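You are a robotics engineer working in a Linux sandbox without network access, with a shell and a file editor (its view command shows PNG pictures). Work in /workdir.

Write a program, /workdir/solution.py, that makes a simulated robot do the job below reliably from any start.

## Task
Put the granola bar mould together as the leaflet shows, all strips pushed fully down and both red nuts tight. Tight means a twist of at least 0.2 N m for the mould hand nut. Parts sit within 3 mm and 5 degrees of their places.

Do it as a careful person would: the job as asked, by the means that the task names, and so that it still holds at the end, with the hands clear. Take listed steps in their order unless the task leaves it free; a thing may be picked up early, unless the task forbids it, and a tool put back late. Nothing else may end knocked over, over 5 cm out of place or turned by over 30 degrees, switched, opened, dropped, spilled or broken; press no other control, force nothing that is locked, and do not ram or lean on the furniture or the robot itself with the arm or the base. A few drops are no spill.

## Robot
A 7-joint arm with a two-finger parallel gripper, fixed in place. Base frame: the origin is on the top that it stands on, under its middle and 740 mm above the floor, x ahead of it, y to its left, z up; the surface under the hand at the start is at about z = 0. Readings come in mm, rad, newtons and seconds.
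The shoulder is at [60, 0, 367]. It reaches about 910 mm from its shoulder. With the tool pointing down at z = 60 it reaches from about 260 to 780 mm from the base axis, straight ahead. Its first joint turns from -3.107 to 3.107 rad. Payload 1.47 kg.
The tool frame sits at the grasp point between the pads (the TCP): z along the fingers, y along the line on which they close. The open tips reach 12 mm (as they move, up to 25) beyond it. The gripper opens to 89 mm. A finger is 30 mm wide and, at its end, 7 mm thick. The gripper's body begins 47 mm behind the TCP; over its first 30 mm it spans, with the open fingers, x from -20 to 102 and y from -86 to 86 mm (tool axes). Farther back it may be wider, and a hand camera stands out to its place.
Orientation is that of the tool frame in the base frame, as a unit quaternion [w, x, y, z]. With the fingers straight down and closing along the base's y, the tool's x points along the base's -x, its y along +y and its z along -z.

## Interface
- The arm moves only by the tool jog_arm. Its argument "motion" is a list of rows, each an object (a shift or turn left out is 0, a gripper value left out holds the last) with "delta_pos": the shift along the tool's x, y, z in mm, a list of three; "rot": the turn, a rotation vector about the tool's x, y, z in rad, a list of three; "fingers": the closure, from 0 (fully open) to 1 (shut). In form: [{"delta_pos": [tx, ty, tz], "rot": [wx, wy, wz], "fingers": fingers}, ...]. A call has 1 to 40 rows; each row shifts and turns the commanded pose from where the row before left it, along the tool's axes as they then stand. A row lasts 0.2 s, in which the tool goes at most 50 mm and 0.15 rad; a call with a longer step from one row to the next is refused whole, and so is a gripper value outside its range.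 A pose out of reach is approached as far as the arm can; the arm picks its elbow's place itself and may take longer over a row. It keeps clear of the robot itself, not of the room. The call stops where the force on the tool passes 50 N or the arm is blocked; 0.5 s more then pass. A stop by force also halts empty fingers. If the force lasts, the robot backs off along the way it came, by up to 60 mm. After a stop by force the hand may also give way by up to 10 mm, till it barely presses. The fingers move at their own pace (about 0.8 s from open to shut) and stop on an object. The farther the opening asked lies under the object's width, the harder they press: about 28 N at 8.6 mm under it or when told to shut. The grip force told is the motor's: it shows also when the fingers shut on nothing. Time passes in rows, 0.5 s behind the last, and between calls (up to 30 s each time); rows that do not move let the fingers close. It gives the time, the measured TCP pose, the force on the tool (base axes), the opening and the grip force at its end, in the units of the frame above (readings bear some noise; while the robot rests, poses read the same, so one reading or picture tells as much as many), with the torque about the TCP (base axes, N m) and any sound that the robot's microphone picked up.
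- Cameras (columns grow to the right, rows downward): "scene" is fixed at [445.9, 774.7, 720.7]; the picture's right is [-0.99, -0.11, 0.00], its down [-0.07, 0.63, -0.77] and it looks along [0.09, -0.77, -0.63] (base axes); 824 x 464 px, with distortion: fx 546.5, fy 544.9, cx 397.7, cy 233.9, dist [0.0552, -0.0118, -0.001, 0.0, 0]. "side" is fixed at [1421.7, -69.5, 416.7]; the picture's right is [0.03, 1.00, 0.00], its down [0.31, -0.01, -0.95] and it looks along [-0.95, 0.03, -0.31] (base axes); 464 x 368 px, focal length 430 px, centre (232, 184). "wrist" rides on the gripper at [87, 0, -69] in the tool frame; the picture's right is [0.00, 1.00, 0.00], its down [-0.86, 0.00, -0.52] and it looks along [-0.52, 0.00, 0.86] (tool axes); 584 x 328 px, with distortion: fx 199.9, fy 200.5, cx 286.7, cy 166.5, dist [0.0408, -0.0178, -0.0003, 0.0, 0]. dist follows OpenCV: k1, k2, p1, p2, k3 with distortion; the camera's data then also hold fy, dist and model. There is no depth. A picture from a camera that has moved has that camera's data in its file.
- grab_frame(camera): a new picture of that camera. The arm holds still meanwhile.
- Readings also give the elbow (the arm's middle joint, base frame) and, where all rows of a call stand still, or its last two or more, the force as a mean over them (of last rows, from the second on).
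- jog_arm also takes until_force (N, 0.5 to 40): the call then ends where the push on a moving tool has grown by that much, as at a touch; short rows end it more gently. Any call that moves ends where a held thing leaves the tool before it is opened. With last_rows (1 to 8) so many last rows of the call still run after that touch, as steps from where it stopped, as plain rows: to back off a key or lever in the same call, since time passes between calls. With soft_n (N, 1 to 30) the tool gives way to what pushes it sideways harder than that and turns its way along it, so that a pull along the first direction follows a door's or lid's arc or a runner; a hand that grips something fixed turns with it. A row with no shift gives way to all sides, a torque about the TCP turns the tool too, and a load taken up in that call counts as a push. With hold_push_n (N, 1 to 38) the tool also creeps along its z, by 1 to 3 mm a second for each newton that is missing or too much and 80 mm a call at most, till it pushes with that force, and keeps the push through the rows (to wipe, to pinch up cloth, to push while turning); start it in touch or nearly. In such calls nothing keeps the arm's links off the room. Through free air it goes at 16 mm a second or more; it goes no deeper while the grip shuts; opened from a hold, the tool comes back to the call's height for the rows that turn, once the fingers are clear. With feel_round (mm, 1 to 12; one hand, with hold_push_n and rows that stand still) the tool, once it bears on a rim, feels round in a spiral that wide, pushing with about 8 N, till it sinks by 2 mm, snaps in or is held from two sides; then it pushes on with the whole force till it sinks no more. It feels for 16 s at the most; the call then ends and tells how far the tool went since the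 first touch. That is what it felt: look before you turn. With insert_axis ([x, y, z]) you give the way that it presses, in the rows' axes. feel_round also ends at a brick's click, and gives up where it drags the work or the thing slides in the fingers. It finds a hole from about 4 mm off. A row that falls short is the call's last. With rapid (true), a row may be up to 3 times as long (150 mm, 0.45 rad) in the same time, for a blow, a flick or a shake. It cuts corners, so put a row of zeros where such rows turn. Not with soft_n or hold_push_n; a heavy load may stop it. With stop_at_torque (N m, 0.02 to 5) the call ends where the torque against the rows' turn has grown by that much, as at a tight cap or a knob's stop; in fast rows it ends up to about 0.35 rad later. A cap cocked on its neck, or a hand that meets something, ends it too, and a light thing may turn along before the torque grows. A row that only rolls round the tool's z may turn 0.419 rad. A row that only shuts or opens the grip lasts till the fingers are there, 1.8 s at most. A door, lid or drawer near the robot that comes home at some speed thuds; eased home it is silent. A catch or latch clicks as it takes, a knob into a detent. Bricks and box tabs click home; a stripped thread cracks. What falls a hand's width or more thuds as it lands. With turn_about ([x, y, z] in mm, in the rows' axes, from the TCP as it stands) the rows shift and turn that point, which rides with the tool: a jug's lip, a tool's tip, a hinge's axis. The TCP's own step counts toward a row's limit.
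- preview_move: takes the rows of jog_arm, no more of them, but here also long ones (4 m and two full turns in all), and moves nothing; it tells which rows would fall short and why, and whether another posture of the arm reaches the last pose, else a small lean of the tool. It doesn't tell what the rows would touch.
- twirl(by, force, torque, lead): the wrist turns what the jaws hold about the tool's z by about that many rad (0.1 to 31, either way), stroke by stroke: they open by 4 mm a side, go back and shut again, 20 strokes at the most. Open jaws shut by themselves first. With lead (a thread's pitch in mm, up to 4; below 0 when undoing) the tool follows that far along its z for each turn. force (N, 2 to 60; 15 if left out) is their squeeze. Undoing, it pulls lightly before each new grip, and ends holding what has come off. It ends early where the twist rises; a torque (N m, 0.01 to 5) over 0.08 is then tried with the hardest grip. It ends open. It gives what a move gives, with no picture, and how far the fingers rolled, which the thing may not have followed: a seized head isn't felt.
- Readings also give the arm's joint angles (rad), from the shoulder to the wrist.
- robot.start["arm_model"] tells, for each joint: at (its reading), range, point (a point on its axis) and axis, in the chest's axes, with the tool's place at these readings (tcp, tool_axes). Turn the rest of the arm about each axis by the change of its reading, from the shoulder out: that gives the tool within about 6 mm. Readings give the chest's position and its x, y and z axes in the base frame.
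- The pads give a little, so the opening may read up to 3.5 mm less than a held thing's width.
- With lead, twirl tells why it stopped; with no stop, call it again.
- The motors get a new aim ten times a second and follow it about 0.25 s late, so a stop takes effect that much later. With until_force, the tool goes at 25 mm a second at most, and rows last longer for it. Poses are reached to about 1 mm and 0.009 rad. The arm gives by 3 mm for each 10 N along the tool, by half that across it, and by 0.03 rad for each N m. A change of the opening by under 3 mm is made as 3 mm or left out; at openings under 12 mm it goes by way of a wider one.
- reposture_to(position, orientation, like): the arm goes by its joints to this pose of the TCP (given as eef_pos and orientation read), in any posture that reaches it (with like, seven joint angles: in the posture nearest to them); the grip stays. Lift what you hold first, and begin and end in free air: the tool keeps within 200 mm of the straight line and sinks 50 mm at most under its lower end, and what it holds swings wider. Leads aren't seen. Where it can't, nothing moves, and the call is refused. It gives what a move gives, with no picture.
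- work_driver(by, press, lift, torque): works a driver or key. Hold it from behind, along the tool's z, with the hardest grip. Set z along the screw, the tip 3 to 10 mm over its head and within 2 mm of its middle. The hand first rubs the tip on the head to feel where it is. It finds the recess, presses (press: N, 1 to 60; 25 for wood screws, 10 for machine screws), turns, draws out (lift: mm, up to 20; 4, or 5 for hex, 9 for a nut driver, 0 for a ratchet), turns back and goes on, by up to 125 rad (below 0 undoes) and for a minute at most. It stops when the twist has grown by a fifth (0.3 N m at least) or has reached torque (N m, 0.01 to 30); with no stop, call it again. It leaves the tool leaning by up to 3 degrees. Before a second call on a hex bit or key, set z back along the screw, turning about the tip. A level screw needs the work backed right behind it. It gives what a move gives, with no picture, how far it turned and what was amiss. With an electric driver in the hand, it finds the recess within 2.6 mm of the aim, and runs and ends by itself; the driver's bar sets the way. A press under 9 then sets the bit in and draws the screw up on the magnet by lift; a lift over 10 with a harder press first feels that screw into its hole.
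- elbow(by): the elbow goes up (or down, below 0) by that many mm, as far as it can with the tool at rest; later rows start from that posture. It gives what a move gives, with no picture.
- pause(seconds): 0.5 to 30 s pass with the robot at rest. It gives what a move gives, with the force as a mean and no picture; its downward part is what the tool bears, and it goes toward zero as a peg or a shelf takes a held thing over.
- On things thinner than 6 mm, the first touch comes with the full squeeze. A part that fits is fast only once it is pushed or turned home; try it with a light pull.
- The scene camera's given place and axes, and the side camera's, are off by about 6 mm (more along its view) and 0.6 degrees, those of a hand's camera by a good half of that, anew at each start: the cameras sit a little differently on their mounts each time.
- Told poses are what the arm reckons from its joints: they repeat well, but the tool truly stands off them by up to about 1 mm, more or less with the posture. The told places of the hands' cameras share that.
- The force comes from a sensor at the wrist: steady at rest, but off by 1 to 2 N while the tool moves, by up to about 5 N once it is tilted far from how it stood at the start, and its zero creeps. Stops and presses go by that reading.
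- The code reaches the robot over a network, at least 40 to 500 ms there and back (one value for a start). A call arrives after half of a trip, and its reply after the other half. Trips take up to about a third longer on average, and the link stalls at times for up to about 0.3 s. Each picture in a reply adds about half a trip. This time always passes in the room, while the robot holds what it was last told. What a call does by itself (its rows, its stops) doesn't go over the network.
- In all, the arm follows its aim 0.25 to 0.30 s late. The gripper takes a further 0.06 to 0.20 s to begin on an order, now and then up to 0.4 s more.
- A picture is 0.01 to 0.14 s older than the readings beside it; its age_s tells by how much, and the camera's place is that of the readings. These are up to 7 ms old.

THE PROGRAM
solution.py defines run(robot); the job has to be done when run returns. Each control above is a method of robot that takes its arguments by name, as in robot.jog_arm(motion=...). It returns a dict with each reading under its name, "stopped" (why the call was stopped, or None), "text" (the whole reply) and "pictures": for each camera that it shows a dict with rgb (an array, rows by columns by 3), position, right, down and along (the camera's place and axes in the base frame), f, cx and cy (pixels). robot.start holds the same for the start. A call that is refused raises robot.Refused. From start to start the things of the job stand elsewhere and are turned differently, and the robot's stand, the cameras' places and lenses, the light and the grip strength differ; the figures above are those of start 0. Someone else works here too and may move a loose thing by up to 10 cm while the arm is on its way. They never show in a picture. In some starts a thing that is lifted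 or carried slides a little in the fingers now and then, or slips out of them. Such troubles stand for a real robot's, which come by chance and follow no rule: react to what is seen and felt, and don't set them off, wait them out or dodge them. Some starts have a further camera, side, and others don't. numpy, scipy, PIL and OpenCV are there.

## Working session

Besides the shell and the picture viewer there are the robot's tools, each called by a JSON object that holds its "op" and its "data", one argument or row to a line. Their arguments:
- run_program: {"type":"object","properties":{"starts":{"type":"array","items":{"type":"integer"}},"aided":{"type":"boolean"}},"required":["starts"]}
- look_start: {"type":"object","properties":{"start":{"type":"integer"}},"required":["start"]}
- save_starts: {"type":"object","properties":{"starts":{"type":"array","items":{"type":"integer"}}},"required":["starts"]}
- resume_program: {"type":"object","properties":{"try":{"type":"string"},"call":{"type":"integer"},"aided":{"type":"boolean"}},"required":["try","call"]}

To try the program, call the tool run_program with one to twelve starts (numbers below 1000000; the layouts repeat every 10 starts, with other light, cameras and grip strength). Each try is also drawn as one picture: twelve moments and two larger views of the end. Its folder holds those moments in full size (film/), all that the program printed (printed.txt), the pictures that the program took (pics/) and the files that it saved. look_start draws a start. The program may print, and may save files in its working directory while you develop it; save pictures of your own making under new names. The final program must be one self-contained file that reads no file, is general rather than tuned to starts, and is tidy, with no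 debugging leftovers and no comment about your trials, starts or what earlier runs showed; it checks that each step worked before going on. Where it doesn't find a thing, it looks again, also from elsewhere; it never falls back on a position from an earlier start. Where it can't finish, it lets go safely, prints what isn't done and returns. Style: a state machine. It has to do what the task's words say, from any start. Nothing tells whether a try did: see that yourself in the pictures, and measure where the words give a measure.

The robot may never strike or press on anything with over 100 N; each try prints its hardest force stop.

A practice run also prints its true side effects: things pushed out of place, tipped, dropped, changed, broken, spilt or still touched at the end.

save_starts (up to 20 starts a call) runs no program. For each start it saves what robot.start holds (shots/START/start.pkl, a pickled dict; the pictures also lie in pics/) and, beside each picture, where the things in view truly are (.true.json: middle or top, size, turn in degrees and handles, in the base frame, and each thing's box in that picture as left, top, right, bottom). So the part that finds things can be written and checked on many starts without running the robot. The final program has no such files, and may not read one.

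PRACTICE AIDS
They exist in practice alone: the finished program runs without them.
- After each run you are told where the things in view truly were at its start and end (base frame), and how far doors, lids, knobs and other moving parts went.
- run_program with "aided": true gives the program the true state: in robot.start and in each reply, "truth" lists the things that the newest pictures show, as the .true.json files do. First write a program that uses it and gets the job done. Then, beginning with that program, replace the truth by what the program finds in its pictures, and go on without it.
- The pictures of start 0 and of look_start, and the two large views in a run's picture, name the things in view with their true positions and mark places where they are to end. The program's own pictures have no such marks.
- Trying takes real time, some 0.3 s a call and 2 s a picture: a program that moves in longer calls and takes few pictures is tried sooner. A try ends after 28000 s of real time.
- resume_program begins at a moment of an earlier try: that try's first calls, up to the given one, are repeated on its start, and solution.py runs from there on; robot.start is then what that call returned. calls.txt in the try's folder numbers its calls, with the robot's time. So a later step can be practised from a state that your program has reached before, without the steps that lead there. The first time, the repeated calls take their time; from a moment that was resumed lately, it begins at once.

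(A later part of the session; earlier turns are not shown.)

```bash
cd /workdir; sed -n 1,420p src/e_job.py
```

```text
# ---------------------------------------------------------------- the job

SWEEP = ((0, 500), (35, 400), (-22, 700), (5, 700), (55, 480))   # azimuth, distance
LOOKOUT = 340
LYING = 14          # usual height of a fallen part
CLEAR_BEHIND = 110  # how far from the slab's middle the hand may go towards the leaflet
LEAN = 40           # degrees at which a flat strip is laid against the slab
STROKE = 3.2        # rad
FIRM_TWIST = 0.4    # N m; the pads slip on the nut at little more than this
LEAST_TWIST = 0.28  # N m
MAX_SETBACKS = 12   # for one part


class State(Enum):
    SURVEY = auto()
    CALIBRATE = auto()
    SEEK = auto()
    AIM = auto()
    GRASP = auto()
    CARRY = auto()
    SEAT = auto()
    SCREW = auto()
    CHECK = auto()
    RETIGHTEN = auto()
    INSPECT = auto()
    RETRIEVE = auto()
    LAY_FLAT = auto()
    ERECT = auto()
    STAND_CLEAR = auto()
    STUDY_NUT = auto()
    TIP_NUT = auto()
    PUT_BACK = auto()
    FINISH = auto()
    DONE = auto()


@dataclass
class Hold:
    """Where a part and the hand were when the fingers shut."""
    part_pose: np.ndarray
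    place: np.ndarray
    axes: np.ndarray

    def hand_for(self, pose):
        """The hand pose that brings the part to a pose, or to that pose's reverse."""
        heading = azimuth(self.axes[:, 0])
        swing = about_z(outward(heading + pose[3] - self.part_pose[3], pose) - heading)
        return pose[:3] + swing @ (self.place - self.part_pose[:3]), swing @ self.axes


class Assembly:
    def __init__(self, robot):
        self.robot, self.arm = robot, Arm(robot)
        self.eye = None     # the camera's place in the tool's axes
        self.mount = np.zeros(6)
        self.table = 0.0
        self.slab = None
        self.overviews = []
        self.todo, self.placed = list(JOBS), []
        self.last_seen = {}
        self.target = self.lying = self.hold = None
        self.doubt = 0.0    # in the target's height
        self.jaw_offset = 0.0
        self.setbacks = 0
        self.upset = set()  # kinds of part that may no longer stand as they were stored
        self.tight = False

    def run(self):
        state = State.SURVEY
        while state is not State.DONE:
            try:
                state = getattr(self, state.name.lower())()
            except Dropped:
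                state = self.after_drop(state)
            except (Setback, self.robot.Refused) as why:
                state = self.after_setback(state, why)

    @property
    def job(self):
        return self.todo[0]

    @property
    def grip(self):
        grips = self.job.part.grips
        return grips[self.setbacks % len(grips)]

    # ---- troubles

    def after_drop(self, state):
        print(f'{self.job.part.name}: slipped out of the fingers in {state.name}')
        self.upset.add(self.job.part)
        self.last_seen[self.job.part] = self.arm.place.copy()
        self.setbacks += 1
        return State.SEEK if self.setbacks < MAX_SETBACKS else State.FINISH

    def after_setback(self, state, why):
        print(f'{state.name}: {why}')
        self.setbacks += 1
        if state is State.FINISH:
            return State.DONE
        if self.arm.held_width is not None and state is not State.PUT_BACK:
            if state is not State.SEAT or self.setbacks >= MAX_SETBACKS:
                return State.PUT_BACK
            if self.setbacks % 2:
                return State.CARRY
            # A strip that has fallen may stand upside down.
            return State.LAY_FLAT if self.job.part in self.upset.intersection(STRIPS) else State.PUT_BACK
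        if self.setbacks >= MAX_SETBACKS:
            return State.FINISH
        if state in (State.SURVEY, State.CALIBRATE):
            return State.SURVEY
        if not self.todo:
            return State.RETIGHTEN
        if self.setbacks > 1 or state in (State.SCREW, State.CHECK):
            self.upset.add(self.job.part)
        if state in (State.AIM, State.GRASP, State.RETRIEVE) and self.job.part in STRIPS:
            return State.INSPECT
        return State.SEEK

    # ---- looking

    def seat_pose(self, job, du=0.0, dv=0.0):
        return vec(*on(self.slab, job.u + du, job.v + dv, job.part.seated - SLAB_TOP),
                   self.slab[3] + 90 * job.part.crosswise)

    def look(self, screens=()):
        view = View(self.robot.grab_frame(camera='wrist')['pictures']['wrist'], self.mount, screens)
        self.eye = (view.place - self.arm.place) @ self.arm.axes
        return view

    def look_from(self, place, axes, screens=()):
        self.arm.travel(place, axes)
        return self.look(screens)

    def overview(self, point, twist=0):
        """A picture from high up, with the point near its middle."""
        self.arm.lift_clear(LOOKOUT - 60)
        distance = float(np.clip(math.hypot(*point[:2]) - 50, 340, 680))
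        place = about_z(azimuth(point)) @ vec(distance, 0, LOOKOUT)
        return self.look_from(place, hand_axes(azimuth(point) + twist, 20))

    def sweep(self):
        for heading, distance in SWEEP:
            yield self.overview(about_z(heading) @ vec(distance, 0, 0))

    def set_slab(self, pose):
        """Of the two headings that fit the slab, keeps the one whose v points towards the robot."""
        self.slab = vec(*pose[:2], self.table + SLAB_TOP, outward(pose[3] - 90, pose) + 90)

    def screens(self):
        """Boxes round the parts in the mould, a little larger than they are."""
        return [(self.seat_pose(job) + vec(0, 0, 1, 0), job.part.face.length + 5, job.part.face.width + 5,
                 30 if job.part.seated < 55 else 10) for job in self.placed]

    def watch_slab(self):
        """Measures the slab's pose anew, and finds it again if it has been moved."""
        for _ in range(3):
            place = at_height(on(self.slab, 0, 12), TRAVEL + 10)
            view = self.look_from(place, hand_axes(self.slab[3] - 90), self.screens())
            match = fit([view], SLAB, self.slab, slack=0.3)
            shift = apart(match.pose, self.slab)
            if match.support[0] > 0.45 and match.support[2:4].max() > 0.5 and shift < 4:
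                self.set_slab(match.pose if shift > 1 else (match.pose + self.slab) / 2)
                return
            for twist in (None, 0, 50):
                view = view if twist is None else self.overview(self.slab, twist)
                found = [fit([view], SLAB, pose, slack=0.3)
                         for pose, _ in view.search(SLAB, self.slab[2], self.slab, 160, count=3, least=0.3)]
                found = [match for match in found if np.sort(match.support)[1] > 0.4]
                if found:
                    self.set_slab(found[0].pose)
                    break
        raise Setback('the slab is not clearly in view')

    def is_placed(self, part, view, pose):
        """Whether a sighting is in line with a part of that kind that is already in the mould."""
        for job in self.placed:
            seat = self.seat_pose(job)
            seen = pose[:3] + (view.place - pose[:3]) * (seat[2] - 6 - pose[2]) / (view.place[2] - pose[2])
            along, across, _ = np.abs((seen - seat[:3]) @ about_z(seat[3]))
            parallel = part.face.disc or abs(wrap(pose[3] - seat[3], 180)) < 10
            if job.part is part and parallel and along < part.face.length / 2 + 5 and across < 16:
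                return True
        return False

    def standing(self, part, view):
        """Poses of the loose parts of a kind that stand upright, each with the doubt in its height."""
        heights, doubt = [part.stored], 1.5
        if part in self.upset and part not in STRIPS:
            heights, doubt = [] if part is NUT else [part.stored, part.seated, part.seated + 25], 8
        found = [match for z in heights
                 for match in sightings(view, part.face, self.table + z, view.place, 350, doubt)
                 if not self.is_placed(part, view, match.pose)]
        return [(match.pose, doubt) for match in sorted(found, key=lambda match: -match.score)]

    def fallen(self, part, view, centre, radius):
        """Patches of the loose strips or nuts, however they lie."""
        if part in (PLATE, BAR):
            return []
        found = patches(view, part.face.colour, part.size, self.table + LYING, centre, radius)
        if part is RAIL:        # the slab's marble and the steel bar are just as pale
            bar = self.last_seen.get(BAR, self.slab)
            found = [patch for patch in found if apart(patch.pose, self.slab) > 85 and apart(patch.pose, bar) > 85]
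        return [patch for patch in found if not self.is_placed(part, view, patch.pose)]

    def patch_from(self, camera, axes, rise):
        """The target's patch, if it shows, with the camera over a point and as low as is safe."""
        part, pose = self.job.part, self.target
        z = rise + (160 if apart(pose, self.slab) < 220 else 120)
        self.arm.travel(at_height(camera - axes @ self.eye, z), axes)
        found = self.fallen(part, self.look(), pose, part.face.length / 2 + 80)
        found = [patch for patch in found if apart(patch.pose, pose) < 50]
        return min(found, key=lambda patch: apart(patch.pose, pose), default=None)

    def take_aim(self, pose, doubt=1.5):
        self.target = self.last_seen[self.job.part] = pose
        self.doubt = doubt

    # ---- states

    def survey(self):
        """Looks over the table for the slab and for a first place of each kind of part."""
        arm = self.arm
        arm.lift_clear(LOOKOUT + 40)
        arm.fingers(FULL_OPENING)
        arm.reposture(vec(SWEEP[0][1], 0, LOOKOUT), hand_axes(0))
        parts, slabs, best = {job.part for job in self.todo}, [], {}
        self.overviews = []
        for view in self.sweep():
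            self.overviews.append(view)
            slabs += sightings(view, BARE_SLAB, self.table + SLAB_TOP, view.place, 400, slack=5, least=0.35)
            for part in parts:
                for match in sightings(view, part.face, self.table + part.stored, view.place, 400, slack=5):
                    if part not in best or match.score > best[part].score:
                        best[part] = match
            if slabs and len(best) == len(parts) and len(self.overviews) >= 3:
                break
        if not slabs:
            raise Setback('the slab is not in view')
        self.set_slab(max(slabs, key=lambda match: match.score).pose)
        self.last_seen = {part: match.pose for part, match in best.items()}
        return State.CALIBRATE

    def calibrate(self):
        """Feels the slab's height, then finds its pose and the camera's true mount together."""
        arm = self.arm
        across, radial = self.slab[3] - 90, azimuth(self.slab)
        arm.travel(at_height(on(self.slab, 0, -26), TRAVEL), hand_axes(across))
        top = self.feel_top(self.slab[2], margin=30)
        if top is None or abs(top - SLAB_TOP) > 15:
            raise Setback('the slab is not where it was seen')
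        self.table = top - SLAB_TOP
        arm.lift_clear()
        arm.fingers(FULL_OPENING)
        along = outward(self.slab[3], self.slab)
        views = [self.look_from(at_height(on(self.slab, u, v), z), hand_axes(heading, pitch))
                 for u, v, z, heading, pitch in (
                     (0, 12, 180, across, 0), (150, -30, 250, across, 10), (60, -30, 230, radial + 85, 0),
                     (-150, -30, 250, across, 10), (-60, -30, 230, radial - 95, 0), (-25, 0, 180, along, 0))]
        found = sightings(views[0], BARE_SLAB, top, self.slab, 130, slack=5, least=0.35)
        if not found:
            raise Setback('the slab is not in view')
        match = fit(views, BARE_SLAB, vec(*found[0].pose[:2], top, found[0].pose[3]), slack=0.1,
                    reaches=(8, 6, 4, 3, 2), calibrate=True)
        views += self.overviews if apart(match.pose, self.slab) < 15 else []
        views[0].mount = match.mount
        match = fit(views, BARE_SLAB, match.pose, slack=0.1, reaches=(2.5, 2, 1.5, 1.5), calibrate=True)
        if match.support[4:10].mean() < 0.5:
            raise Setback('the pictures of the slab do not agree')
        self.mount = match.mount
        self.set_slab(match.pose)
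        self.setbacks = 0
        return State.SEEK

    def seek(self):
        """Finds a loose part: round its last place, then over the whole table."""
        part = self.job.part
        self.arm.lift_clear()
        self.arm.fingers(FULL_OPENING)
        if part is PLATE:       # once held, it hides the slab
            self.watch_slab()
        hint = self.last_seen.get(part)
        nearby = (self.overview(hint, twist) for twist in (0, 60, -60) if hint is not None)
        for view in itertools.chain(nearby, self.sweep()):
            standing = self.standing(part, view)
            if not standing:
                self.upset.add(part)
            fallen = self.fallen(part, view, view.place, 420) if part in self.upset else []
            in_the_way = [patch for patch in fallen if apart(patch.pose, self.slab) < 190]
            if standing and not in_the_way:
                self.take_aim(*standing[0])
                return State.AIM
            if fallen:
                self.take_aim((in_the_way or fallen)[0].pose)
                return State.STUDY_NUT if part is NUT else State.INSPECT
        self.setbacks += 2
        raise Setback(f'no loose {part.name} is in view')

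    def grasp_axes(self, part, pose):
        """A round part is taken another way round at each try, and sideways on near the robot."""
        swings = (0, -45, 85, 45) if math.hypot(*pose[:2]) > 400 else (-85, 85, -60, 60)
        heading = azimuth(pose) + swings[self.setbacks % 4] if part.face.disc else outward(pose[3], pose)
        return hand_axes(heading, lean_for(pose[:3] + about_z(heading)[:, 0] * self.grip))

    def aim(self):
        """Measures the part from close by, with the camera over its outer end."""
        part, pose = self.job.part, self.target
        axes = self.grasp_axes(part, pose)
        end = pose[:3] + about_z(azimuth(axes[:, 0]))[:, 0] * (part.face.length / 2 - 5)
        place = end - axes @ self.eye
        place[2] = TRAVEL if apart(pose, self.slab) < 200 else pose[2] + 80 + part.face.length / 10
        view = self.look_from(place, axes)
        found = sightings(view, part.face, pose[2], pose, 24, self.doubt)
        found = [match for match in found if match.support[2:].max() > 0.6]
        if not found:
            raise Setback(f'the {part.name} is no longer where it was seen')
        self.target = min(found, key=lambda match: apart(match.pose, pose)).pose
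        return State.GRASP

    def grasp(self):
        arm, part, pose = self.arm, self.job.part, self.target.copy()
        if abs(pose[2] - self.table - part.stored) < 2.5:
            pose[2] = self.table + part.stored
        axes = self.grasp_axes(part, pose)
        tips = pose[:3] + about_z(azimuth(axes[:, 0]))[:, 0] * self.grip
        tips[2] += 15 * abs(axes[2, 0]) - part.depth
        place, opening = tips - axes[:, 2] * TIP, part.thickness + 16
        arm.fingers(opening)
        arm.move(at_height(place, arm.aim[2]), axes, settle=0)
        arm.move(place + UP * (part.depth + part.crown + 14), axes)
        if arm.descend(place[2], force=7, step=3):
            if arm.place[2] > place[2] + part.depth + part.crown - 6:
                raise Setback(f'the fingers met something over the {part.name}')
            arm.rise(2)
        for _ in range(3):
            arm.fingers(0)
            if arm.width < part.thickness + 3:
                break
            arm.fingers(opening)    # something else is between the pads as well
            arm.rise(2.5)
        held = fit([self.look()], part.face, pose, slack=1, reaches=(5, 3, 2))
        if abs(arm.width - part.thickness) > 3 or not (part.face.disc or held.support[:2].mean() > 0.25):
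            arm.fingers(opening)
            raise Setback(f'the fingers did not shut on the {part.name}')
        # The pads have centred and turned the part; along them it is where it was measured.
        side, heading = arm.axes[:, 1], azimuth(arm.axes[:, 0])
        if part in STRIPS:
            self.jaw_offset += (np.clip((held.pose[:3] - arm.place) @ side, -1.5, 1.5) - self.jaw_offset) / 2
        pose[:3] += side * (self.jaw_offset - (pose[:3] - arm.place) @ side)
        pose[3] = held.pose[3] if part is PLATE and abs(wrap(held.pose[3] - heading, 180)) < 3 else heading
        self.hold = Hold(pose, arm.place.copy(), arm.axes.copy())
        arm.held_width = arm.width
        arm.rise(22)
        if math.hypot(*pose[:2]) < 300:     # it may reach under the edge of the robot's stand
            arm.move(arm.aim + about_z(azimuth(pose))[:, 0] * 70, step=20, settle=0)
        return State.CARRY

    def carry(self):
        if self.job.part is not PLATE:
            self.watch_slab()
        return State.SEAT

    def seat(self):
        """Rests the part beside its seat, which levels it and tells its height, then lowers it in."""
        arm, job, part = self.arm, self.job, self.job.part
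        place, axes = self.hold.hand_for(self.seat_pose(job, *job.rest))
        level = place[2] + part.entry
        arm.travel(at_height(place, max(TRAVEL, level + 45)), axes)
        if not (arm.descend(level + 20, force=8, step=4.5) or arm.descend(level - 8, force=8)):
            raise Setback(f'the {part.name} found no rest beside its seat')
        if arm.place[2] > level + part.depth + part.crown:
            raise Setback(f'something is in the way of the {part.name}')
        level = arm.place[2]
        home = level - part.entry
        for du, dv in ((0, 0), (1.5, 1.5), (-1.5, -1.5), (1.5, -1.5), (-1.5, 1.5)):
            arm.rise(4)
            place, axes = self.hold.hand_for(self.seat_pose(job, du, dv))
            arm.move(at_height(place, arm.aim[2]), axes)
            arm.descend(home - 4, force=5)
            if arm.place[2] > home + 1.5:
                arm.push(10, seconds=4)
            if arm.place[2] < home + (6 if part is NUT else 1.5):
                break
        else:
            arm.rise(level + 5 - arm.place[2], step=4)
            raise Setback(f'the {part.name} does not go into its seat')
        if part is NUT:
            return State.SCREW
        arm.fingers(part.thickness + 14)
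        return State.CHECK

    def grip_nut(self, stud):
        """Takes a new grip on the nut with the wrist wound back, and gives the twist's zero."""
        arm, heading = self.arm, azimuth(stud) + 92
        arm.fingers(NUT.thickness + 11)
        arm.roll(-math.radians(wrap(heading - azimuth(arm.aim_axes[:, 0]) - 90) + 90), step=0.4)
        arm.move(at_height(stud, self.table + BAR.seated + 4 + TIP), hand_axes(heading), step=12)
        zero = arm.reply['torque'][2]
        arm.fingers(0)
        if abs(arm.width - NUT.thickness) > 3:
            arm.fingers(NUT.thickness + 14)
            raise Setback('the nut is not on its stud')
        return zero

    def tighten(self, stud):
        """Turns the nut in small steps, after which the hand does not spring back and undo it."""
        arm, zero, twist = self.arm, self.grip_nut(stud), 0.0
        for _ in range(20):
            arm.roll(0.06, step=0.06)
            twist = max(twist, arm.reply['torque'][2] - zero)
            if twist > FIRM_TWIST:
                break
        arm.fingers(NUT.thickness + 14)
        print(f'nut turned with {twist:.2f} N m')
        return twist > LEAST_TWIST

    def run_down(self, stud):
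        for _ in range(20):
            self.grip_nut(stud)
```

```bash
cd /workdir; sed -n 420,700p src/e_job.py
```

```text
            self.grip_nut(stud)
            stopped = self.arm.roll(STROKE, step=0.3, lead=THREAD_PITCH, stop_at_torque=0.25)
            if stopped and self.tighten(stud):
                return
        self.arm.fingers(NUT.thickness + 14)
        raise Setback('the nut does not come tight')

    def screw(self):
        self.run_down(self.seat_pose(self.job))
        return State.CHECK

    def retighten(self):
        """Goes over the first nut again, now that the second has drawn the bar down."""
        self.watch_slab()
        stud = self.seat_pose(self.placed[-2])
        self.arm.travel(at_height(stud, TRAVEL), hand_axes(azimuth(stud)))
        if not self.tighten(stud):
            self.run_down(stud)
        self.tight = True
        return State.FINISH

    def feel_top(self, expected, margin=10):
        """Presses with shut fingers on what is under the hand and gives its height."""
        arm = self.arm
        arm.move(at_height(arm.aim, expected + TIP + margin), step=25)
        arm.fingers(0)
        return arm.place[2] - TIP if arm.descend(expected + TIP - margin / 2 - 3, force=8, step=1) else None

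    def check(self):
        """Presses the part down and feels that it lies at its proper height."""
        arm, job, part = self.arm, self.job, self.job.part
        seat = self.seat_pose(job)
        heading = outward(seat[3], seat)
        expected = self.table + (NUT_TIGHT if part is NUT else part.seated + part.crown)
        spot = seat[:3] + about_z(heading)[:, 0] * min(part.grips[0], 0)
        arm.move(at_height(arm.aim, expected + TIP + 25), step=15, settle=0)
        arm.move(at_height(spot, arm.aim[2]), hand_axes(heading), settle=0)
        top = self.feel_top(expected, margin=14)
        if top is not None and top > expected + 2:
            arm.push(18, seconds=3)
            top = arm.place[2] - TIP
        arm.rise(10)
        if top is None or abs(top - expected) > 2.2:
            self.last_seen[part] = seat
            raise Setback(f'the {part.name} does not lie at its proper height')
        print(f'{part.name} is in place')
        self.placed.append(self.todo.pop(0))
        self.setbacks = 0
        return State.SEEK if self.todo else State.RETIGHTEN

    def beside_slab(self, inward, z):
        """A point by the slab's free long side, clear of the strips that are in the mould."""
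        return on(self.slab, np.clip(self.job.u, -50, 50), inward - SLAB.width / 2, z - SLAB_TOP)

    def leaning_hand(self, heading, lean):
        """Axes of the hand with its tips leaning towards that side of the slab."""
        return turn(about_z(self.slab[3])[:, 0] * math.radians(lean)) @ hand_axes(heading)

    def inspect(self):
        """Finds how a strip lies, from its outlines in several pictures; shadows may spoil some."""
        part, pose = self.job.part, self.target
        self.arm.lift_clear()
        self.arm.fingers(FULL_OPENING)
        if apart(pose, self.slab) < 220:
            self.watch_slab()
        heading, behind = outward(pose[3], pose), about_z(self.slab[3])[:, 1]
        outlines = []
        for shift, rise in ((0, 0), (50, 0), (-50, 0), (-85, 50), (85, 50), (0, 50), (120, 100), (-120, 100)):
            camera = pose[:3] + about_z(heading) @ vec(15, shift, 0)
            camera -= behind * max((camera - self.slab[:3]) @ behind - CLEAR_BEHIND, 0)
            patch = self.patch_from(camera, hand_axes(heading, 20), rise + 15 * (self.setbacks % 3))
            outlines += [patch] if patch else []
            if len(outlines) == 4:
                break
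        if len(outlines) < 3:
            raise Setback(f'the {part.name} is no longer where it was seen')
        middle, heading, pitch, roll, miss = fit_box(part.size, outlines, heading)
        if miss > 2:
            raise Setback(f'the pictures of the {part.name} do not agree')
        self.upset.add(part)
        self.lying = middle, tilted(heading, pitch, roll)
        self.take_aim(vec(*middle + UP * part.size[1] / 2, heading))
        return State.AIM if abs(roll) > 80 and abs(pitch) < 3 and self.setbacks < 4 else State.RETRIEVE

    def straddle(self, middle, lie):
        """Lowers the open fingers round a fallen strip, feeling along it for a place with room."""
        arm, part, side = self.arm, self.job.part, about_z(self.target[3])[:, 1]
        section = corners(part.size * vec(0, 1, 1), vec(0, 0, 0), lie)
        top, centre, end = section[:, 2].max(), (0, -12, 12)[self.setbacks % 3], part.size[0] / 2 - 4
        middle[2] = max(middle[2], self.table + top)
        arm.fingers(np.ptp(section @ side) + 12)
        for along, across in ((centre, 0), (centre, 4), (centre, -4), (-end, 0), (end, 0)):
            tips = middle + lie[:, 0] * along + side * across + UP * top
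            axes = hand_axes(self.target[3], lean_for(tips))
            level = tips + UP * 15 * abs(axes[2, 0]) - axes[:, 2] * TIP
            arm.move(at_height(level, arm.aim[2]), axes, settle=0)
            arm.move(level + UP * 28, axes)
            if arm.descend(level[2] - min(2 * top + 3, 16), force=4) or arm.reply['ft_force'][2] > 2:
                arm.rebase()
                arm.rise(1.5)
            if arm.place[2] < level[2] - 2:
                return along
            arm.rise(level[2] + 35 - arm.aim[2])
        raise Setback(f'the fingers find no room beside the {part.name}')

    def retrieve(self):
        """Takes a fallen strip, whether the fingers catch it by its edges or by its faces."""
        arm, part, (middle, lie) = self.arm, self.job.part, self.lying
        along = self.straddle(middle, lie)
        start, opening, unloaded = arm.aim.copy(), arm.width, arm.reply['ft_force'][2]
        for higher in (4, 8, 12):
            arm.fingers(0)
            arm.move(arm.aim + UP * 7, step=3)
            if arm.reply['ft_force'][2] > unloaded - 2:
                break
            arm.move(arm.aim - UP * 7, step=3)      # the pads have caught the tray as well
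            arm.fingers(opening)
            arm.move(start + UP * higher)
        if not part.thickness - 2 < arm.width < part.size[1] + 2.5:
            arm.fingers(opening)
            raise Setback(f'the fingers did not shut on the {part.name}')
        self.hold, arm.held_width = Hold(self.target, start, arm.axes.copy()), arm.width
        arm.rise(15)
        on_bench = start[2] < self.table + TIP + 3 and apart(middle, self.beside_slab(-40, 0)) < 50
        return State.ERECT if on_bench and abs(along) < 20 and arm.width > part.size[1] - 2 else State.LAY_FLAT

    def lay_flat(self):
        """Lets the strip sink flat on the table, from where the very tips can take it by its edges."""
        arm, part, hold = self.arm, self.job.part, self.hold
        heading = outward(self.slab[3], self.slab)
        axes, spot = self.leaning_hand(heading, 25), self.beside_slab(-40, 0)
        tips = hold.place + hold.axes[:, 2] * TIP
        along = (tips - hold.part_pose[:3]) @ about_z(azimuth(hold.axes[:, 0]))[:, 0]
        arm.travel(spot + axes[:, 0] * along - axes[:, 2] * TIP + UP * 50, axes)
        arm.descend(spot[2] + TIP - 5, force=4, step=2)
        arm.rise(4)
        arm.fingers(part.size[1] + 8)
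        arm.rise(30, step=6)
        self.take_aim(vec(*spot + UP * LYING, heading))
        self.setbacks += 1
        return State.INSPECT if self.setbacks < MAX_SETBACKS else State.FINISH

    def slotted_side(self, part):
        """The sign of the tool's y towards the slots of a strip that is held flat."""
        arm, view, dips = self.arm, self.look(), []
        for side in (1, -1):
            line = np.array([(x, side * (part.size[1] / 2 - 7), TIP + 1 - part.thickness) for x in range(-8, 66)])
            level = view.sample(view.project(arm.place + line @ arm.axes.T)[None])[0] @ vec(*part.face.colour.weights)
            dips.append((np.minimum(level[:-14], level[14:]) - level[7:-7]).max())
        print('  dips', dips)
        return 1 if dips[0] > dips[1] else -1

    def erect(self):
        """Leans the flat strip on the slab's edge, and pushes its foot in with the lower finger."""
        arm, part = self.arm, self.job.part
        _, breadth, thickness = part.size
        foot = self.slotted_side(part) * (1 if part.crosswise else -1)
        axes = self.leaning_hand(self.slab[3] + (0 if foot > 0 else 180), LEAN)

        def hand_at(inward, z, opening):
            """The TCP's place when the tip of the lower pad is at that point."""
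            return self.beside_slab(inward, z) - foot * axes[:, 1] * opening / 2 - axes[:, 2] * TIP

        arm.lift_clear(self.table + 100)
        arm.reach(arm.arc(hand_at(-45, 70, breadth), axes), settle=0)
        arm.move(hand_at(-18.5, 25, breadth), axes, step=15)
        if not arm.descend(hand_at(-18.5, 2, breadth)[2], force=3):
            raise Setback(f'the {part.name} does not touch the slab')
        arm.rise(1)
        arm.fingers(breadth + 6)
        arm.move(hand_at(-14, 6.5, breadth + 6), step=2)
        arm.fingers(breadth - 3)
        arm.move(hand_at(-1.5 - thickness, 6.5, breadth - 3), step=2)
        arm.move(arm.aim - axes[:, 2] * 50, step=10, settle=0)
        return State.STAND_CLEAR

    def stand_clear(self):
        """Takes the upright strip by what shows over the slab, and stands it where there is room."""
        arm, part = self.arm, self.job.part
        _, breadth, thickness = part.size
        arm.fingers(thickness + 16)
        arm.move(self.beside_slab(-1 - thickness / 2, 65 + TIP), hand_axes(azimuth(arm.aim_axes[:, 0])))
        arm.move(at_height(arm.aim, self.table + breadth + 8 + TIP))
        arm.descend(self.slab[2] + TIP - 3, force=5, step=1)
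        arm.rise(1.5)
        arm.fingers(0)
        if abs(arm.width - thickness) > 2:
            arm.fingers(thickness + 16)
            raise Setback(f'the {part.name} has not come upright')
        arm.move(at_height(self.beside_slab(-40, 0), arm.aim[2] + 1), step=5)
        arm.descend(arm.aim[2] - 5, force=3, step=1)
        arm.fingers(thickness + 14)
        self.take_aim(vec(*at_height(arm.place, self.table + breadth), self.slab[3]))
        arm.rise(20, step=5)
        arm.lift_clear()
        arm.fingers(FULL_OPENING)
        return State.AIM

    def straddle_nut(self, heading, pitch):
        """Lowers the open fingers round the nut till they touch what it lies on."""
        arm, axes = self.arm, hand_axes(heading, pitch)
        place = self.target[:3] - axes @ vec(-3, 0, TIP - 6)
        arm.fingers(NUT.thickness + 16)
        arm.travel(at_height(place, TRAVEL if apart(place, self.slab) < 200 else 100), axes)
        if not arm.descend(self.table + TIP - 4, force=4, step=2):
            raise Setback('the fingers found nothing under the nut')
        arm.rise(1.5)

    def study_nut(self):
        """Sees whether a fallen nut lies on its side; if not, feels whether its knob is on top."""
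        arm = self.arm
        arm.lift_clear()
        arm.fingers(FULL_OPENING)
        for rise in (50, 15 * (self.setbacks % 3)):
            patch = self.patch_from(self.target[:3], self.grasp_axes(NUT, self.target), rise)
            if not patch:
                raise Setback('the nut is no longer where it was seen')
            self.take_aim(patch.pose)
        squatness, self.target[3] = patch.squatness()
        print('  squat', squatness, self.target)
        if squatness > 1.18:
            return State.TIP_NUT
        self.target[3] = azimuth(self.grasp_axes(NUT, self.target)[:, 0])
        self.straddle_nut(self.target[3], 0)
        top = arm.aim[2] - TIP - 1.5 + NUT.size[1]
        arm.rise(13)
        arm.fingers(0)
        width = arm.width
        arm.fingers(NUT.thickness + 16)
        arm.rise(25)
        if width < 10:
            raise Setback('the fingers did not shut on the nut')
        if width < NUT.thickness - 3:
            return State.TIP_NUT
        self.target[2] = top
        return State.GRASP

    def tip_nut(self):
        """Turns the nut's far end up by nearly a quarter turn, and sets it down where it once stood."""
        arm, spot = self.arm, self.hold.part_pose
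        self.straddle_nut(self.target[3], -20)
        arm.fingers(0)
        if abs(arm.width - NUT.thickness) > 3:
            arm.fingers(NUT.thickness + 16)
            raise Setback('the fingers did not shut on the nut')
        arm.held_width = arm.width
        arm.rise(22)
        axes = hand_axes(azimuth(spot) + math.copysign(90, wrap(azimuth(spot) - azimuth(self.slab))), 55)
        arm.travel(at_height(spot, spot[2] + 20) - axes @ vec(-3, 0, TIP - 6), axes)
        arm.descend(self.table, force=3)
        arm.rise(1)
        arm.fingers(NUT.thickness + 10)
        arm.rise(40, step=8)
        self.take_aim(spot.copy())
        return State.STUDY_NUT

    def put_back(self):
        """Sets the held part down where it was taken from."""
        arm, hold = self.arm, self.hold
        try:
            arm.travel(hold.place + UP * 70, hold.axes)
            arm.descend(hold.place[2] - 4, force=5)
        finally:
            arm.fingers(self.job.part.thickness + 14)
        return State.SEEK if self.setbacks < MAX_SETBACKS else State.FINISH

    def finish(self):
        if self.todo:
            print('not done:', ', '.join(job.part.name for job in self.todo))
        elif not self.tight:
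            print('not done: the last check that both nuts are tight')
        else:
            print('the mould is put together')
        self.arm.fingers(max(self.arm.width + 10, 20))
        self.arm.lift_clear(LOOKOUT - 60)
        return State.DONE


def run(robot):
    Assembly(robot).run()
```

```bash
cd /workdir; cat src/b_vision.py src/c_parts.py
```

```text
# ---------------------------------------------------------------- vision

@dataclass(frozen=True)
class Colour:
    """Channel weights under which a thing outshines what is round it, and its range of hues."""
    weights: tuple
    red: tuple      # log(R / G)
    blue: tuple     # log(B / G)

    def fits(self, rgb):
        red, blue = np.log((rgb[[0, 2]] + 3) / (rgb[1] + 3))
        return self.red[0] < red < self.red[1] and self.blue[0] < blue < self.blue[1]


WHITE = Colour((1.0, -0.3, 0.3), (-0.16, 0.12), (-0.2, 0.16))
MARBLE = Colour((2.2, -1.7, 0.5), (-0.14, 0.12), (-0.2, 0.16))
STEEL = Colour((0.4, 0.4, 0.2), (-0.14, 0.14), (-0.25, 0.14))
GREEN = Colour((-0.9, 1.3, -0.1), (-2.0, -0.25), (-1.5, -0.05))
YELLOW = Colour((0.7, 0.5, -0.8), (-0.06, 0.5), (-4.0, -0.15))
WOOD = Colour((1.3, 0.0, -0.8), (0.02, 0.34), (-0.65, -0.14))
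RED = Colour((1.4, -0.9, -0.3), (0.45, 3.0), (-0.6, 0.4))


def rectangle(length, width, u=0.0, v=0.0, sign=1):
    """Edges as (axis of the normal, place on it, from, to, outward sign); sign -1 is a hollow."""
    return ([(1, v + s * width / 2, u - length / 2, u + length / 2, s * sign) for s in (-1, 1)]
            + [(0, u + s * length / 2, v - width / 2, v + width / 2, s * sign) for s in (-1, 1)])


class Face:
    """The outline of a level face, as edges to search for and as points to fit."""

    def __init__(self, colour, length, width, marks=(), details=(), disc=False):
        self.colour, self.length, self.width, self.disc = colour, length, width, disc
        self.edges = rectangle(length, width) + list(marks)
        rows = []
        if disc:
            self.edges = [(axis, place, -5, 5, sign) for axis, place, _, _, sign in self.edges]
            for k in range(32):
                normal = about_z((k + 0.5) * 360 / 32)[:, 0]
                rows.append([*normal * width / 2, *normal, k // 8])
        else:
            for side, (axis, place, low, high, sign) in enumerate(self.edges + list(details)):
                count = max(3, round((high - low) / 4))
                for along in np.linspace(low + 1.5, high - 1.5, count):
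                    point, normal = np.zeros(3), np.zeros(3)
                    point[axis], point[1 - axis], normal[axis] = place, along, sign
                    rows.append([*point, *normal, side])
        rows = np.array(rows)
        self.points, self.normals, self.sides = rows[:, :3], rows[:, 3:6], rows[:, 6].astype(int)
        self.inside = self.points[self.sides < 4] - self.normals[self.sides < 4] * min(width / 2, 4)

    @staticmethod
    def placed(points, pose):
        return points @ about_z(pose[3]).T + pose[:3]


class View:
    """A hand-camera picture.

    mount corrects the told camera by a shift and a turn in its own axes. screens are boxes that
    hide what lies behind them, each as the pose of its top, its length, width and height.
    """

    def __init__(self, picture, mount, screens=()):
        self.picture, self.mount, self.screens = picture, mount, screens
        self.rgb = np.asarray(picture['rgb'], np.float32)
        axes = np.array([picture['right'], picture['down'], picture['along']], float).T
        self.axes = Rotation.from_matrix(axes).as_matrix()
        self.place = np.array(picture['position'], float)

    def project(self, points, mount=None):
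        mount = self.mount if mount is None else mount
        pic = self.picture
        local = ((points - self.place) @ self.axes - mount[:3]) @ turn(mount[3:6])
        depth = np.maximum(local[..., 2], 1e-3)
        x, y = np.clip(local[..., 0] / depth, -2, 2), np.clip(local[..., 1] / depth, -2, 2)
        k1, k2, p1, p2 = pic.get('dist', (0, 0, 0, 0))[:4]
        r2 = np.minimum(x * x + y * y, 3.2)
        gain = 1 + k1 * r2 + k2 * r2 * r2
        column = x * gain + 2 * p1 * x * y + p2 * (r2 + 2 * x * x)
        row = y * gain + 2 * p2 * x * y + p1 * (r2 + 2 * y * y)
        return np.stack([pic['f'] * column + pic['cx'], pic.get('fy', pic['f']) * row + pic['cy']], -1)

    def shows(self, pixels, margin=2):
        size = vec(*self.rgb.shape[1::-1]) - 1
        return ((pixels > margin) & (pixels < size - margin)).all(-1)

    def hides(self, points):
        hidden = np.zeros(len(points), bool)
        for pose, length, width, height in self.screens:
            local = (points - pose[:3]) @ about_z(pose[3])
            ray = (self.place - points) @ about_z(pose[3]) + 1e-9
            low = (vec(-length / 2, -width / 2, -height) - local) / ray
            high = (vec(length / 2, width / 2, 0) - local) / ray
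            hidden |= np.maximum(np.minimum(low, high).max(1), 0) < np.maximum(low, high).min(1)
        return hidden

    def sample(self, pixels):
        pixels = pixels.astype(np.float32)
        return cv2.remap(self.rgb, pixels[..., 0], pixels[..., 1], cv2.INTER_LINEAR,
                         borderMode=cv2.BORDER_REPLICATE)

    def colour_of(self, face, pose):
        pixels = self.project(face.placed(face.inside, pose))
        pixels = pixels[self.shows(pixels)]
        return np.median(self.sample(pixels[None])[0], 0) if len(pixels) else np.zeros(3)

    def edge_points(self, face, pose, reach):
        """Seeks the edge within reach pixels of each outline point: place, normal, whether seen."""
        points = face.placed(face.points, pose)
        normals = face.normals @ about_z(pose[3]).T
        pixels = self.project(points)
        along = self.project(points + np.cross(normals, UP) * 0.5) - pixels
        along /= np.linalg.norm(along, axis=1, keepdims=True) + 1e-9
        across = along[:, ::-1] * vec(-1, 1)
        across *= np.sign(((self.project(points + normals * 0.5) - pixels) * across).sum(1))[:, None]
        steps = np.arange(-reach - 1.75, reach + 1.76, 0.25)
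        line = pixels[:, None] + steps[None, :, None] * across[:, None]
        rgb = np.mean([self.sample(line + k * along[:, None]) for k in (-0.8, 0, 0.8)], 0)
        level = rgb @ vec(*face.colour.weights)
        fall, steps = level[:, :-6] - level[:, 6:], steps[3:-3]
        best = (fall * np.exp(-0.5 * (steps / reach) ** 2))[:, 4:-4].argmax(1) + 4
        index = np.arange(len(best))
        near = best[:, None] + np.arange(-4, 5)
        strength = fall[index, best]
        weight = np.maximum(fall[index[:, None], near] - 0.5 * strength[:, None], 0) + 1e-9
        shift = (weight * steps[near]).sum(1) / weight.sum(1)
        seen = self.shows(pixels) & ~self.hides(points) & (strength > 3 + 0.035 * rgb[index, best + 3].max(1))
        return pixels + shift[:, None] * across, across, seen

    def top_view(self, z, centre, half, cell):
        """The picture laid out on the plane at height z, and which cells it covers."""
        span = np.arange(-half, half + 1) * cell
        x, y = np.meshgrid(span + centre[0], span + centre[1])
        pixels = self.project(np.stack([x, y, np.full_like(x, z)], -1))
        return self.sample(pixels), self.shows(pixels, 0)

    def search(self, face, z, centre, radius, count=8, least=0.42):
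        """Rough poses of the face at height z, from a top view of the picture turned step by step."""
        cell = 2.0
        half = int((radius + math.hypot(face.length, face.width) / 2 + 10) / cell)
        rgb, shown = self.top_view(z, centre, half, cell)
        level = cv2.GaussianBlur(rgb @ np.float32(face.colour.weights), (0, 0), 0.6)
        level[~shown] = np.nan
        size, inner = level.shape, int(radius / cell)
        best, headings = np.zeros((2 * inner + 1,) * 2, np.float32), np.zeros((2 * inner + 1,) * 2)
        pieces = []
        for axis, place, low, high, sign in face.edges:
            cuts = [low, high]
            if high - low > 60:
                cuts[1:1] = np.linspace(low + 10, high - 10, math.ceil((high - low) / 70) + 1)
            pieces += [(axis, place, (a + b) / 2, b - a, sign) for a, b in zip(cuts, cuts[1:])]
        for heading in (0,) if face.disc else np.arange(0, 180, 2.0):
            turned = cv2.warpAffine(level, cv2.getRotationMatrix2D((half, half), heading, 1), size)
            falls = [np.nan_to_num(np.roll(turned, 1, axis) - np.roll(turned, -1, axis)) for axis in (1, 0)]
            falls = [fall / (np.abs(fall) + 20) for fall in falls]
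            means, scores = {}, []
            for axis, place, middle, length, sign in pieces:
                key = axis, max(1, round(length / cell) - 2) | 1
                if key not in means:
                    means[key] = cv2.blur(falls[axis], (key[1], 1) if axis else (1, key[1]))
                column, row = (middle, place) if axis else (place, middle)
                corner = (half + column / cell, half + row / cell)
                scores.append(sign * cv2.getRectSubPix(means[key], best.shape, corner))
            score = np.mean(scores, 0)
            score = cv2.warpAffine(score, cv2.getRotationMatrix2D((inner, inner), -heading, 1), best.shape)
            headings[score > best] = heading
            best = np.maximum(best, score)
        poses = []
        while len(poses) < count and best.max() > least:
            row, column = np.unravel_index(best.argmax(), best.shape)
            poses.append((vec(centre[0] + (column - inner) * cell, centre[1] + (row - inner) * cell,
                              z, headings[row, column]), float(best.max())))
            box = (float(column), float(row)), (1.6 * face.length / cell, (face.width + 20) / cell), poses[-1][0][3]
            cv2.fillConvexPoly(best, np.int32(np.round(cv2.boxPoints(box))), 0)
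        return poses


@dataclass
class Match:
    """A fitted face, with the share of each side's outline points that lie on an edge."""
    face: Face
    pose: np.ndarray
    support: np.ndarray
    mount: np.ndarray
    score: float = 0.0


def fit(views, face, pose, slack=1.5, reaches=(3, 2, 1.5), calibrate=False):
    """Fits the outline to the edges. slack is the doubt in the height; calibrate frees the mount."""
    start = np.concatenate([pose, [0.0], views[0].mount])
    doubt = vec(30, 30, slack, 0.01 if face.disc else 20, 0.5 if face.disc else 0.2, 5, 5, 5, 0.01, 0.01, 0.01)
    free = 11 if calibrate else 5
    state = start.copy()
    for reach in reaches:
        if calibrate:
            for view in views:
                view.mount = state[5:].copy()
        found = [view.edge_points(face, state[:4], reach) for view in views]
        seen = np.concatenate([item[2] for item in found])

        def misses(values):
            points = face.placed(face.points, values[:4])
            return np.concatenate([((edge - view.project(points, values[5:])) * across).sum(1) - values[4]
                                   for view, (edge, across, _) in zip(views, found)])

        miss = misses(state)
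        slopes = np.stack([(misses(state + nudge) - miss) * 100 for nudge in np.diag(doubt / 100)[:free]], 1)
        step = np.zeros(free)
        for scale in np.geomspace(reach, reach / 5, 8):
            weight = seen / (1 + ((miss + slopes @ step) / scale) ** 2) ** 2 / 0.5 ** 2
            step = -np.linalg.solve(slopes.T @ (slopes * weight[:, None]) + np.eye(free),
                                    slopes.T @ (weight * miss) + ((state - start) / doubt)[:free])
        state[:free] += step * doubt[:free]
    good = (seen & (np.abs(misses(state)) < 0.8)).reshape(len(views), -1).mean(0)
    return Match(face, state[:4], np.bincount(face.sides, good) / np.bincount(face.sides), state[5:])


def sightings(view, face, z, centre, radius, slack=1.5, least=0.42):
    """The places where the face shows in its own colour and with both long sides, best first."""
    matches = []
    for pose, score in view.search(face, z, centre, radius, least=least):
        match = fit([view], face, pose, slack)
        match.score = score
        if match.support[:2].min() > 0.25 and match.support[:2].mean() > 0.5:
            if face.colour.fits(view.colour_of(face, match.pose)):
                matches.append(match)
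    return matches


@dataclass
class Patch:
    """The outline that a thing casts, from the camera, on a level plane."""
    camera: np.ndarray
    outline: np.ndarray
    pose: np.ndarray
    sharpness: float

    def squatness(self):
        """How much wider than long the patch is, and the heading of its broad end."""
        moments = cv2.moments(np.float32(self.outline - self.pose[:2]))
        spread, ways = np.linalg.eigh([[moments['mu20'], moments['mu11']], [moments['mu11'], moments['mu02']]])
        x, y = ways[:, 0]
        skew = np.dot([moments[key] for key in ('mu30', 'mu21', 'mu12', 'mu03')],
                      [x ** 3, 3 * x * x * y, 3 * x * y * y, y ** 3])
        return math.sqrt(spread[1] / spread[0]), azimuth(-np.sign(skew) * ways[:, 0])


def patches(view, colour, size, z, centre, radius):
    """What may be a part of that colour and size, however it lies; the sharpest first."""
    half, cell = 250, radius / 250
    rgb, shown = view.top_view(z, centre, half, cell)
    level = np.log(cv2.GaussianBlur(np.maximum(rgb @ np.float32(colour.weights), 0), (0, 0), 0.8) + 40)
    slope = np.hypot(*np.gradient(level)) / cell
    camera, found = view.place + view.axes @ view.mount[:3], []
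    for threshold in np.arange(level.min(), level.max(), 0.05):
        for contour in cv2.findContours(np.uint8(shown & (level > threshold)), cv2.RETR_LIST,
                                        cv2.CHAIN_APPROX_NONE)[0]:
            middle, sides, angle = cv2.minAreaRect(contour)
            if not (0.9 * size[0] < max(sides) * cell < 1.1 * size[0] + 15 and min(sides) * cell < size[1] + 15
                    and cv2.contourArea(contour, oriented=True) < -0.6 * sides[0] * sides[1]):
                continue
            inside = cv2.fillPoly(np.zeros(level.shape, np.uint8), [contour], 1) > 0
            if colour.fits(np.median(rgb[inside], 0)):
                cells = contour[:, 0]
                pose = vec(*centre[:2] + (vec(*middle) - half) * cell, z, angle + 90 * (sides[0] < sides[1]))
                found.append(Patch(camera, centre[:2] + (cells - half) * cell, pose,
                                   np.percentile(slope[cells[:, 1], cells[:, 0]], 30)))
    distinct = []
    for patch in sorted(found, key=lambda patch: -patch.sharpness):
        if patch.sharpness > 0.03 and all(apart(patch.pose, other.pose) > 20 for other in distinct):
            distinct.append(patch)
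    return distinct


def corners(size, middle, axes):
    return middle + (np.array(list(itertools.product((-0.5, 0.5), repeat=3))) * size) @ axes.T


def fit_box(size, outlines, heading):
    """The middle, heading, pitch and roll of a box that casts these patches, and the mean miss."""
    x, y, z = outlines[0].pose[:3]
    heading += wrap(outlines[0].pose[3] - heading, 180)
    ways = np.array([about_z(heading + angle)[:2, 0] for angle in (0, 80, 90, 100, 180, 260, 270, 280)]).T

    def misses(values):
        points, rows = corners(size, values[:3], tilted(*values[3:6])), []
        for patch in outlines:
            cast = patch.camera + (points - patch.camera) * (z - patch.camera[2]) / (points - patch.camera)[:, 2:]
            rows.append((cast[:, :2] @ ways).max(0) + math.tanh(values[6]) - (patch.outline @ ways).max(0))
        return np.concatenate(rows)

    best = min((least_squares(misses, [x, y, z, heading, 0, roll, 0], loss='cauchy', f_scale=1.0)
                for roll in range(-75, 90, 30)), key=lambda result: result.cost)
    return best.x[:3], best.x[3], best.x[4], wrap(best.x[5], 180), np.minimum(np.abs(best.fun), 5).mean()

# ---------------------------------------------------------------- the mould and its parts

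SLAB_TOP = 22
TRAY_FLOOR = 4
GROOVES = (52, 0, -52)
WALL_SLOTS = (83.5, -83.5)
DIVIDER_SLOTS = (49.2, 16.4, -16.4, -49.2)
STUDS = (109, -109)
THREAD_PITCH = 1.25


def hollow(length, width, u=0.0, v=0.0):
    return rectangle(length, width, u, v, sign=-1)


SLAB = Face(MARBLE, 250, 150)
BARE_SLAB = Face(MARBLE, 250, 150, marks=[edge for v in GROOVES for edge in hollow(196, 6, v=v)[:2]],
                 details=[edge for v in GROOVES for edge in hollow(196, 6, v=v)[2:]])
RAIL_SLOTS = [(u, 9) for u in WALL_SLOTS] + [(u, 6) for u in DIVIDER_SLOTS]


@dataclass(frozen=True)
class Part:
    name: str
    face: Face          # the upper face that it is found by
    stored: float       # height of that face as the part stands on its tray
    seated: float       # and in the mould
    entry: float        # how far it sinks into the mould once it lines up
    thickness: float    # between the pads
    grips: tuple        # places to take it by, try after try, from its middle towards the camera
    depth: float        # of the finger tips under the face
    crosswise: bool = False
    crown: float = 0.0  # height of a handle over the face

    @property
    def size(self):
        """Length, height and thickness of a strip or a nut."""
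        return vec(self.face.length, self.stored - TRAY_FLOOR, self.thickness)


RAIL = Part('long rail', Face(WHITE, 194, 5, marks=[e for u, w in RAIL_SLOTS for e in hollow(w, 5, u)[2:]]),
            stored=40, seated=52, entry=6, thickness=5, grips=(0, 0, 45), depth=24)
# Cross strips are gripped where the fingers pass between two rails, and above the tray's pegs.
WALL = Part('end wall', Face(GREEN, 132, 8),
            stored=34, seated=52, entry=30, thickness=8, grips=(-25, -25, 25), depth=18, crosswise=True)
DIVIDER = Part('divider', Face(YELLOW, 132, 5),
               stored=34, seated=52, entry=30, thickness=5, grips=(-25, -25, 25), depth=18, crosswise=True)
PLATE = Part('pressing plate', Face(WOOD, 180, 120),
             stored=19, seated=60, entry=7, thickness=21, grips=(0,), depth=-2.5, crown=18)
BAR = Part('clamp bar', Face(STEEL, 242, 26, marks=[e for u in STUDS for e in hollow(9, 9, u)]),
           stored=24, seated=87, entry=27, thickness=26, grips=(28, 0, -28), depth=15)
NUT = Part('nut', Face(RED, 26, 26, disc=True),
           stored=24, seated=114, entry=12, thickness=26, grips=(0,), depth=16, crosswise=True)
NUT_TIGHT = 107
STRIPS = (RAIL, WALL, DIVIDER)


@dataclass(frozen=True)
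class Job:
    """A part, its seat on the slab, and a shift from the seat at which the part finds a level rest."""
    part: Part
    u: float
    v: float
    rest: tuple


JOBS = ([Job(RAIL, 0, v, (0, -14 if v > 0 else 14)) for v in GROOVES]
        + [Job(WALL, u, 0, (-math.copysign(16, u), -10)) for u in WALL_SLOTS]
        + [Job(DIVIDER, u, 0, (12, -10)) for u in DIVIDER_SLOTS]
        + [Job(PLATE, 0, 0, (0, 14)), Job(BAR, 0, 0, (0, 9))]
        + [Job(NUT, u, 0, (9, 0)) for u in STUDS])
```

```bash
cd /workdir; cat dev/wrap.py dev/drop.py dev/d1.py dev/st.sh dev/x3.py; ls; ls tries 2>/dev/null | tail -20
```

```text
# ======== development logging (not part of the final program)
import sys, pickle, time, traceback
np.set_printoptions(precision=2, suppress=True, linewidth=200)
class Spy:
    def __init__(s, robot):
        s._r = robot; s.start = robot.start; s.Refused = robot.Refused; s.log = []; s.n = 0; s.state = ''; s.last = robot.start
    def __getattr__(s, name):
        def f(**kw):
            s.n += 1
            rep = getattr(s._r, name)(**kw)
            if name == 'grab_frame':
                s.log.append(dict(tag=s.state, n=s.n, cam=kw['camera'], pic=rep['pictures'][kw['camera']], p=np.array(s.last['eef_pos']), q=s.last['orientation'], w=s.last['gripper_width'], truth=rep.get('truth'), mount=s.job.mount))
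                print('   %d pic %d' % (s.n, len(s.log) - 1))
            elif 'eef_pos' in rep:
                s.last = rep
                print('   %d %s' % (s.n, name if name != 'jog_arm' else len(kw['motion'])), {k: v for k, v in kw.items() if k in ('until_force', 'hold_push_n', 'stop_at_torque')} or '', rep['eef_pos'], 'F', rep['ft_force'], 'Tz', rep['torque'][2], 'w', rep['gripper_width'], 't', rep['time'], 'J', np.round(np.degrees(rep['joint angles'])).astype(int), (rep['stopped'] or '')[:75], rep.get('heard') or '')
            return rep
        return f
_fit = fit
def fit(views, face, pose, *a, **k):
    m = _fit(views, face, pose, *a, **k)
    if sys._getframe(1).f_code.co_name != 'sightings': print('  fit', sys._getframe(1).f_code.co_name, m.pose, m.support[:6], m.mount * vec(1, 1, 1, 1000, 1000, 1000) if k.get('calibrate') else '')
    return m
_fit_box = fit_box
def fit_box(size, outlines, heading):
    r = _fit_box(size, outlines, heading); print('  box', r[0], np.array(r[1:]), [round(float(p.sharpness), 2) for p in outlines]); return r
def restore(job, n, mount, slab, table, jaw=0.5):
    job.placed, job.todo = JOBS[:n], JOBS[n:]; job.mount = vec(*mount) / vec(1, 1, 1, 1000, 1000, 1000); job.slab = vec(*slab); job.table = table; job.jaw_offset = jaw; job.eye = vec(87, 0, -69)
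def run_from(job, state, stop=lambda job, state: False):
    while state is not State.DONE and not stop(job, state):
        try: state = getattr(job, state.name.lower())()
        except Dropped: state = job.after_drop(state)
        except (Setback, job.robot.Refused) as why: state = job.after_setback(state, why)
def spy_on(cls):
    for st in State:
        if hasattr(cls, st.name.lower()):
            def mk(g, st):
                def h(self):
                    self.robot.state = st.name; print('STATE', st.name, self.todo[0].part.name if self.todo else '', 'call', self.robot.n, self.target if st.name in ("AIM", "GRASP", "INSPECT", "STUDY_NUT", "TIP_NUT") else (self.slab, 'table %.1f jaw %.2f' % (self.table, self.jaw_offset)) if st.name == 'SEAT' else '')
                    return g(self)
                return h
            setattr(cls, st.name.lower(), mk(getattr(cls, st.name.lower()), st))
spy_on(Assembly)
def run(robot):
    out = sys.stdout; sys.stdout = open('out.txt', 'w'); spy = Spy(robot)
    try:
        spy.job = Assembly(spy); dev_main(spy.job)
    except Exception: traceback.print_exc(file=sys.stdout)
    finally:
        pickle.dump(spy.log, open('log.pkl', 'wb')); sys.stdout.close(); sys.stdout = out
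        L = [l.rstrip() for l in open('out.txt') if not l.startswith((' ', 'STATE')) and 'is in place' not in l]
        print('\n'.join(L[-14:]))
def dev_main(job): job.run()
# practice only: forces drops, to exercise the recovery
def dev_main(job):
    arm = job.arm; rng = np.random.default_rng(int(abs(job.robot.start['eef_pos'][0] * 1000 + job.robot.start['eef_pos'][1] * 10)) + SEED)
    plan = {int(i): float(rng.choice([rng.uniform(15, 60), rng.uniform(60, 140), rng.uniform(140, 400)], p=[.2, .7, .1])) for i in WHICH(rng)}
    print('PLAN', plan); follow = arm.follow; gone = [0.0]
    def dropping(way, settle=0, **options):
        k = len(job.placed)
        if arm.held_width is None: gone[0] = 0.0
        elif k in plan and job.robot.state in ('GRASP', 'CARRY'):
            for i in range(1, len(way)):
                gone[0] += np.linalg.norm(way[i][0] - way[i - 1][0])
                if gone[0] > plan[k]:
                    del plan[k]; follow(way[:i + 1]); w = arm.held_width; arm.held_width = None
                    arm.move(arm.aim, arm.aim_axes @ turn([rng.uniform(-.03, .03), rng.uniform(-.1, .1), 0]), settle=0)
                    arm.fingers(w + 10); print('FORCED DROP', job.job.part.name, arm.place); arm.rise(25); arm.rebase(); raise Dropped()
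        return follow(way, settle, **options)
    arm.follow = dropping
    run_from(job, State.SURVEY, lambda job, state: len(job.placed) >= UNTIL)
SEED = 0; UNTIL = 9
WHICH = lambda rng: [rng.integers(0, 3), rng.integers(3, 5), rng.integers(5, 9)]
#!/bin/bash
# st.sh run from to : states, pictures and messages only
grep -v "^   [0-9]* [0-9]* [[{ ]\|^   [0-9]* reposture\|^  fit \(watch\|grasp\|calib\)" /workdir/runs/$1/out.txt | awk '/^   [0-9]+ pic/{printf " p%s", $3; next} /^STATE/{printf "\n%s", $0; next} {printf " | %s", $0}' | sed 's/STATE //; s/(array([^)]*).*jaw[^)]*)//; s/  */ /g; s/np.float64//g' | awk -v a=${2:-1} -v b=${3:-999} 'NR>=a && NR<=b {print NR": "substr($0,1,210)}'
def dev_main(job):
    restore(job, 8, (3.51, -0.93, 0.19, -1.37, 1.71, -1.53), (463.33, -75.44, 21.2, 134.9), -0.8)
    job.last_seen[DIVIDER] = vec(726, -252, 33, 132)
    run_from(job, State.SEEK, lambda job, state: len(job.placed) > 8 or job.setbacks > 1)
__pycache__
dev
mk.sh
pics
runs
shots
solution.py
src
src_v2
src_v3
start0
v
```

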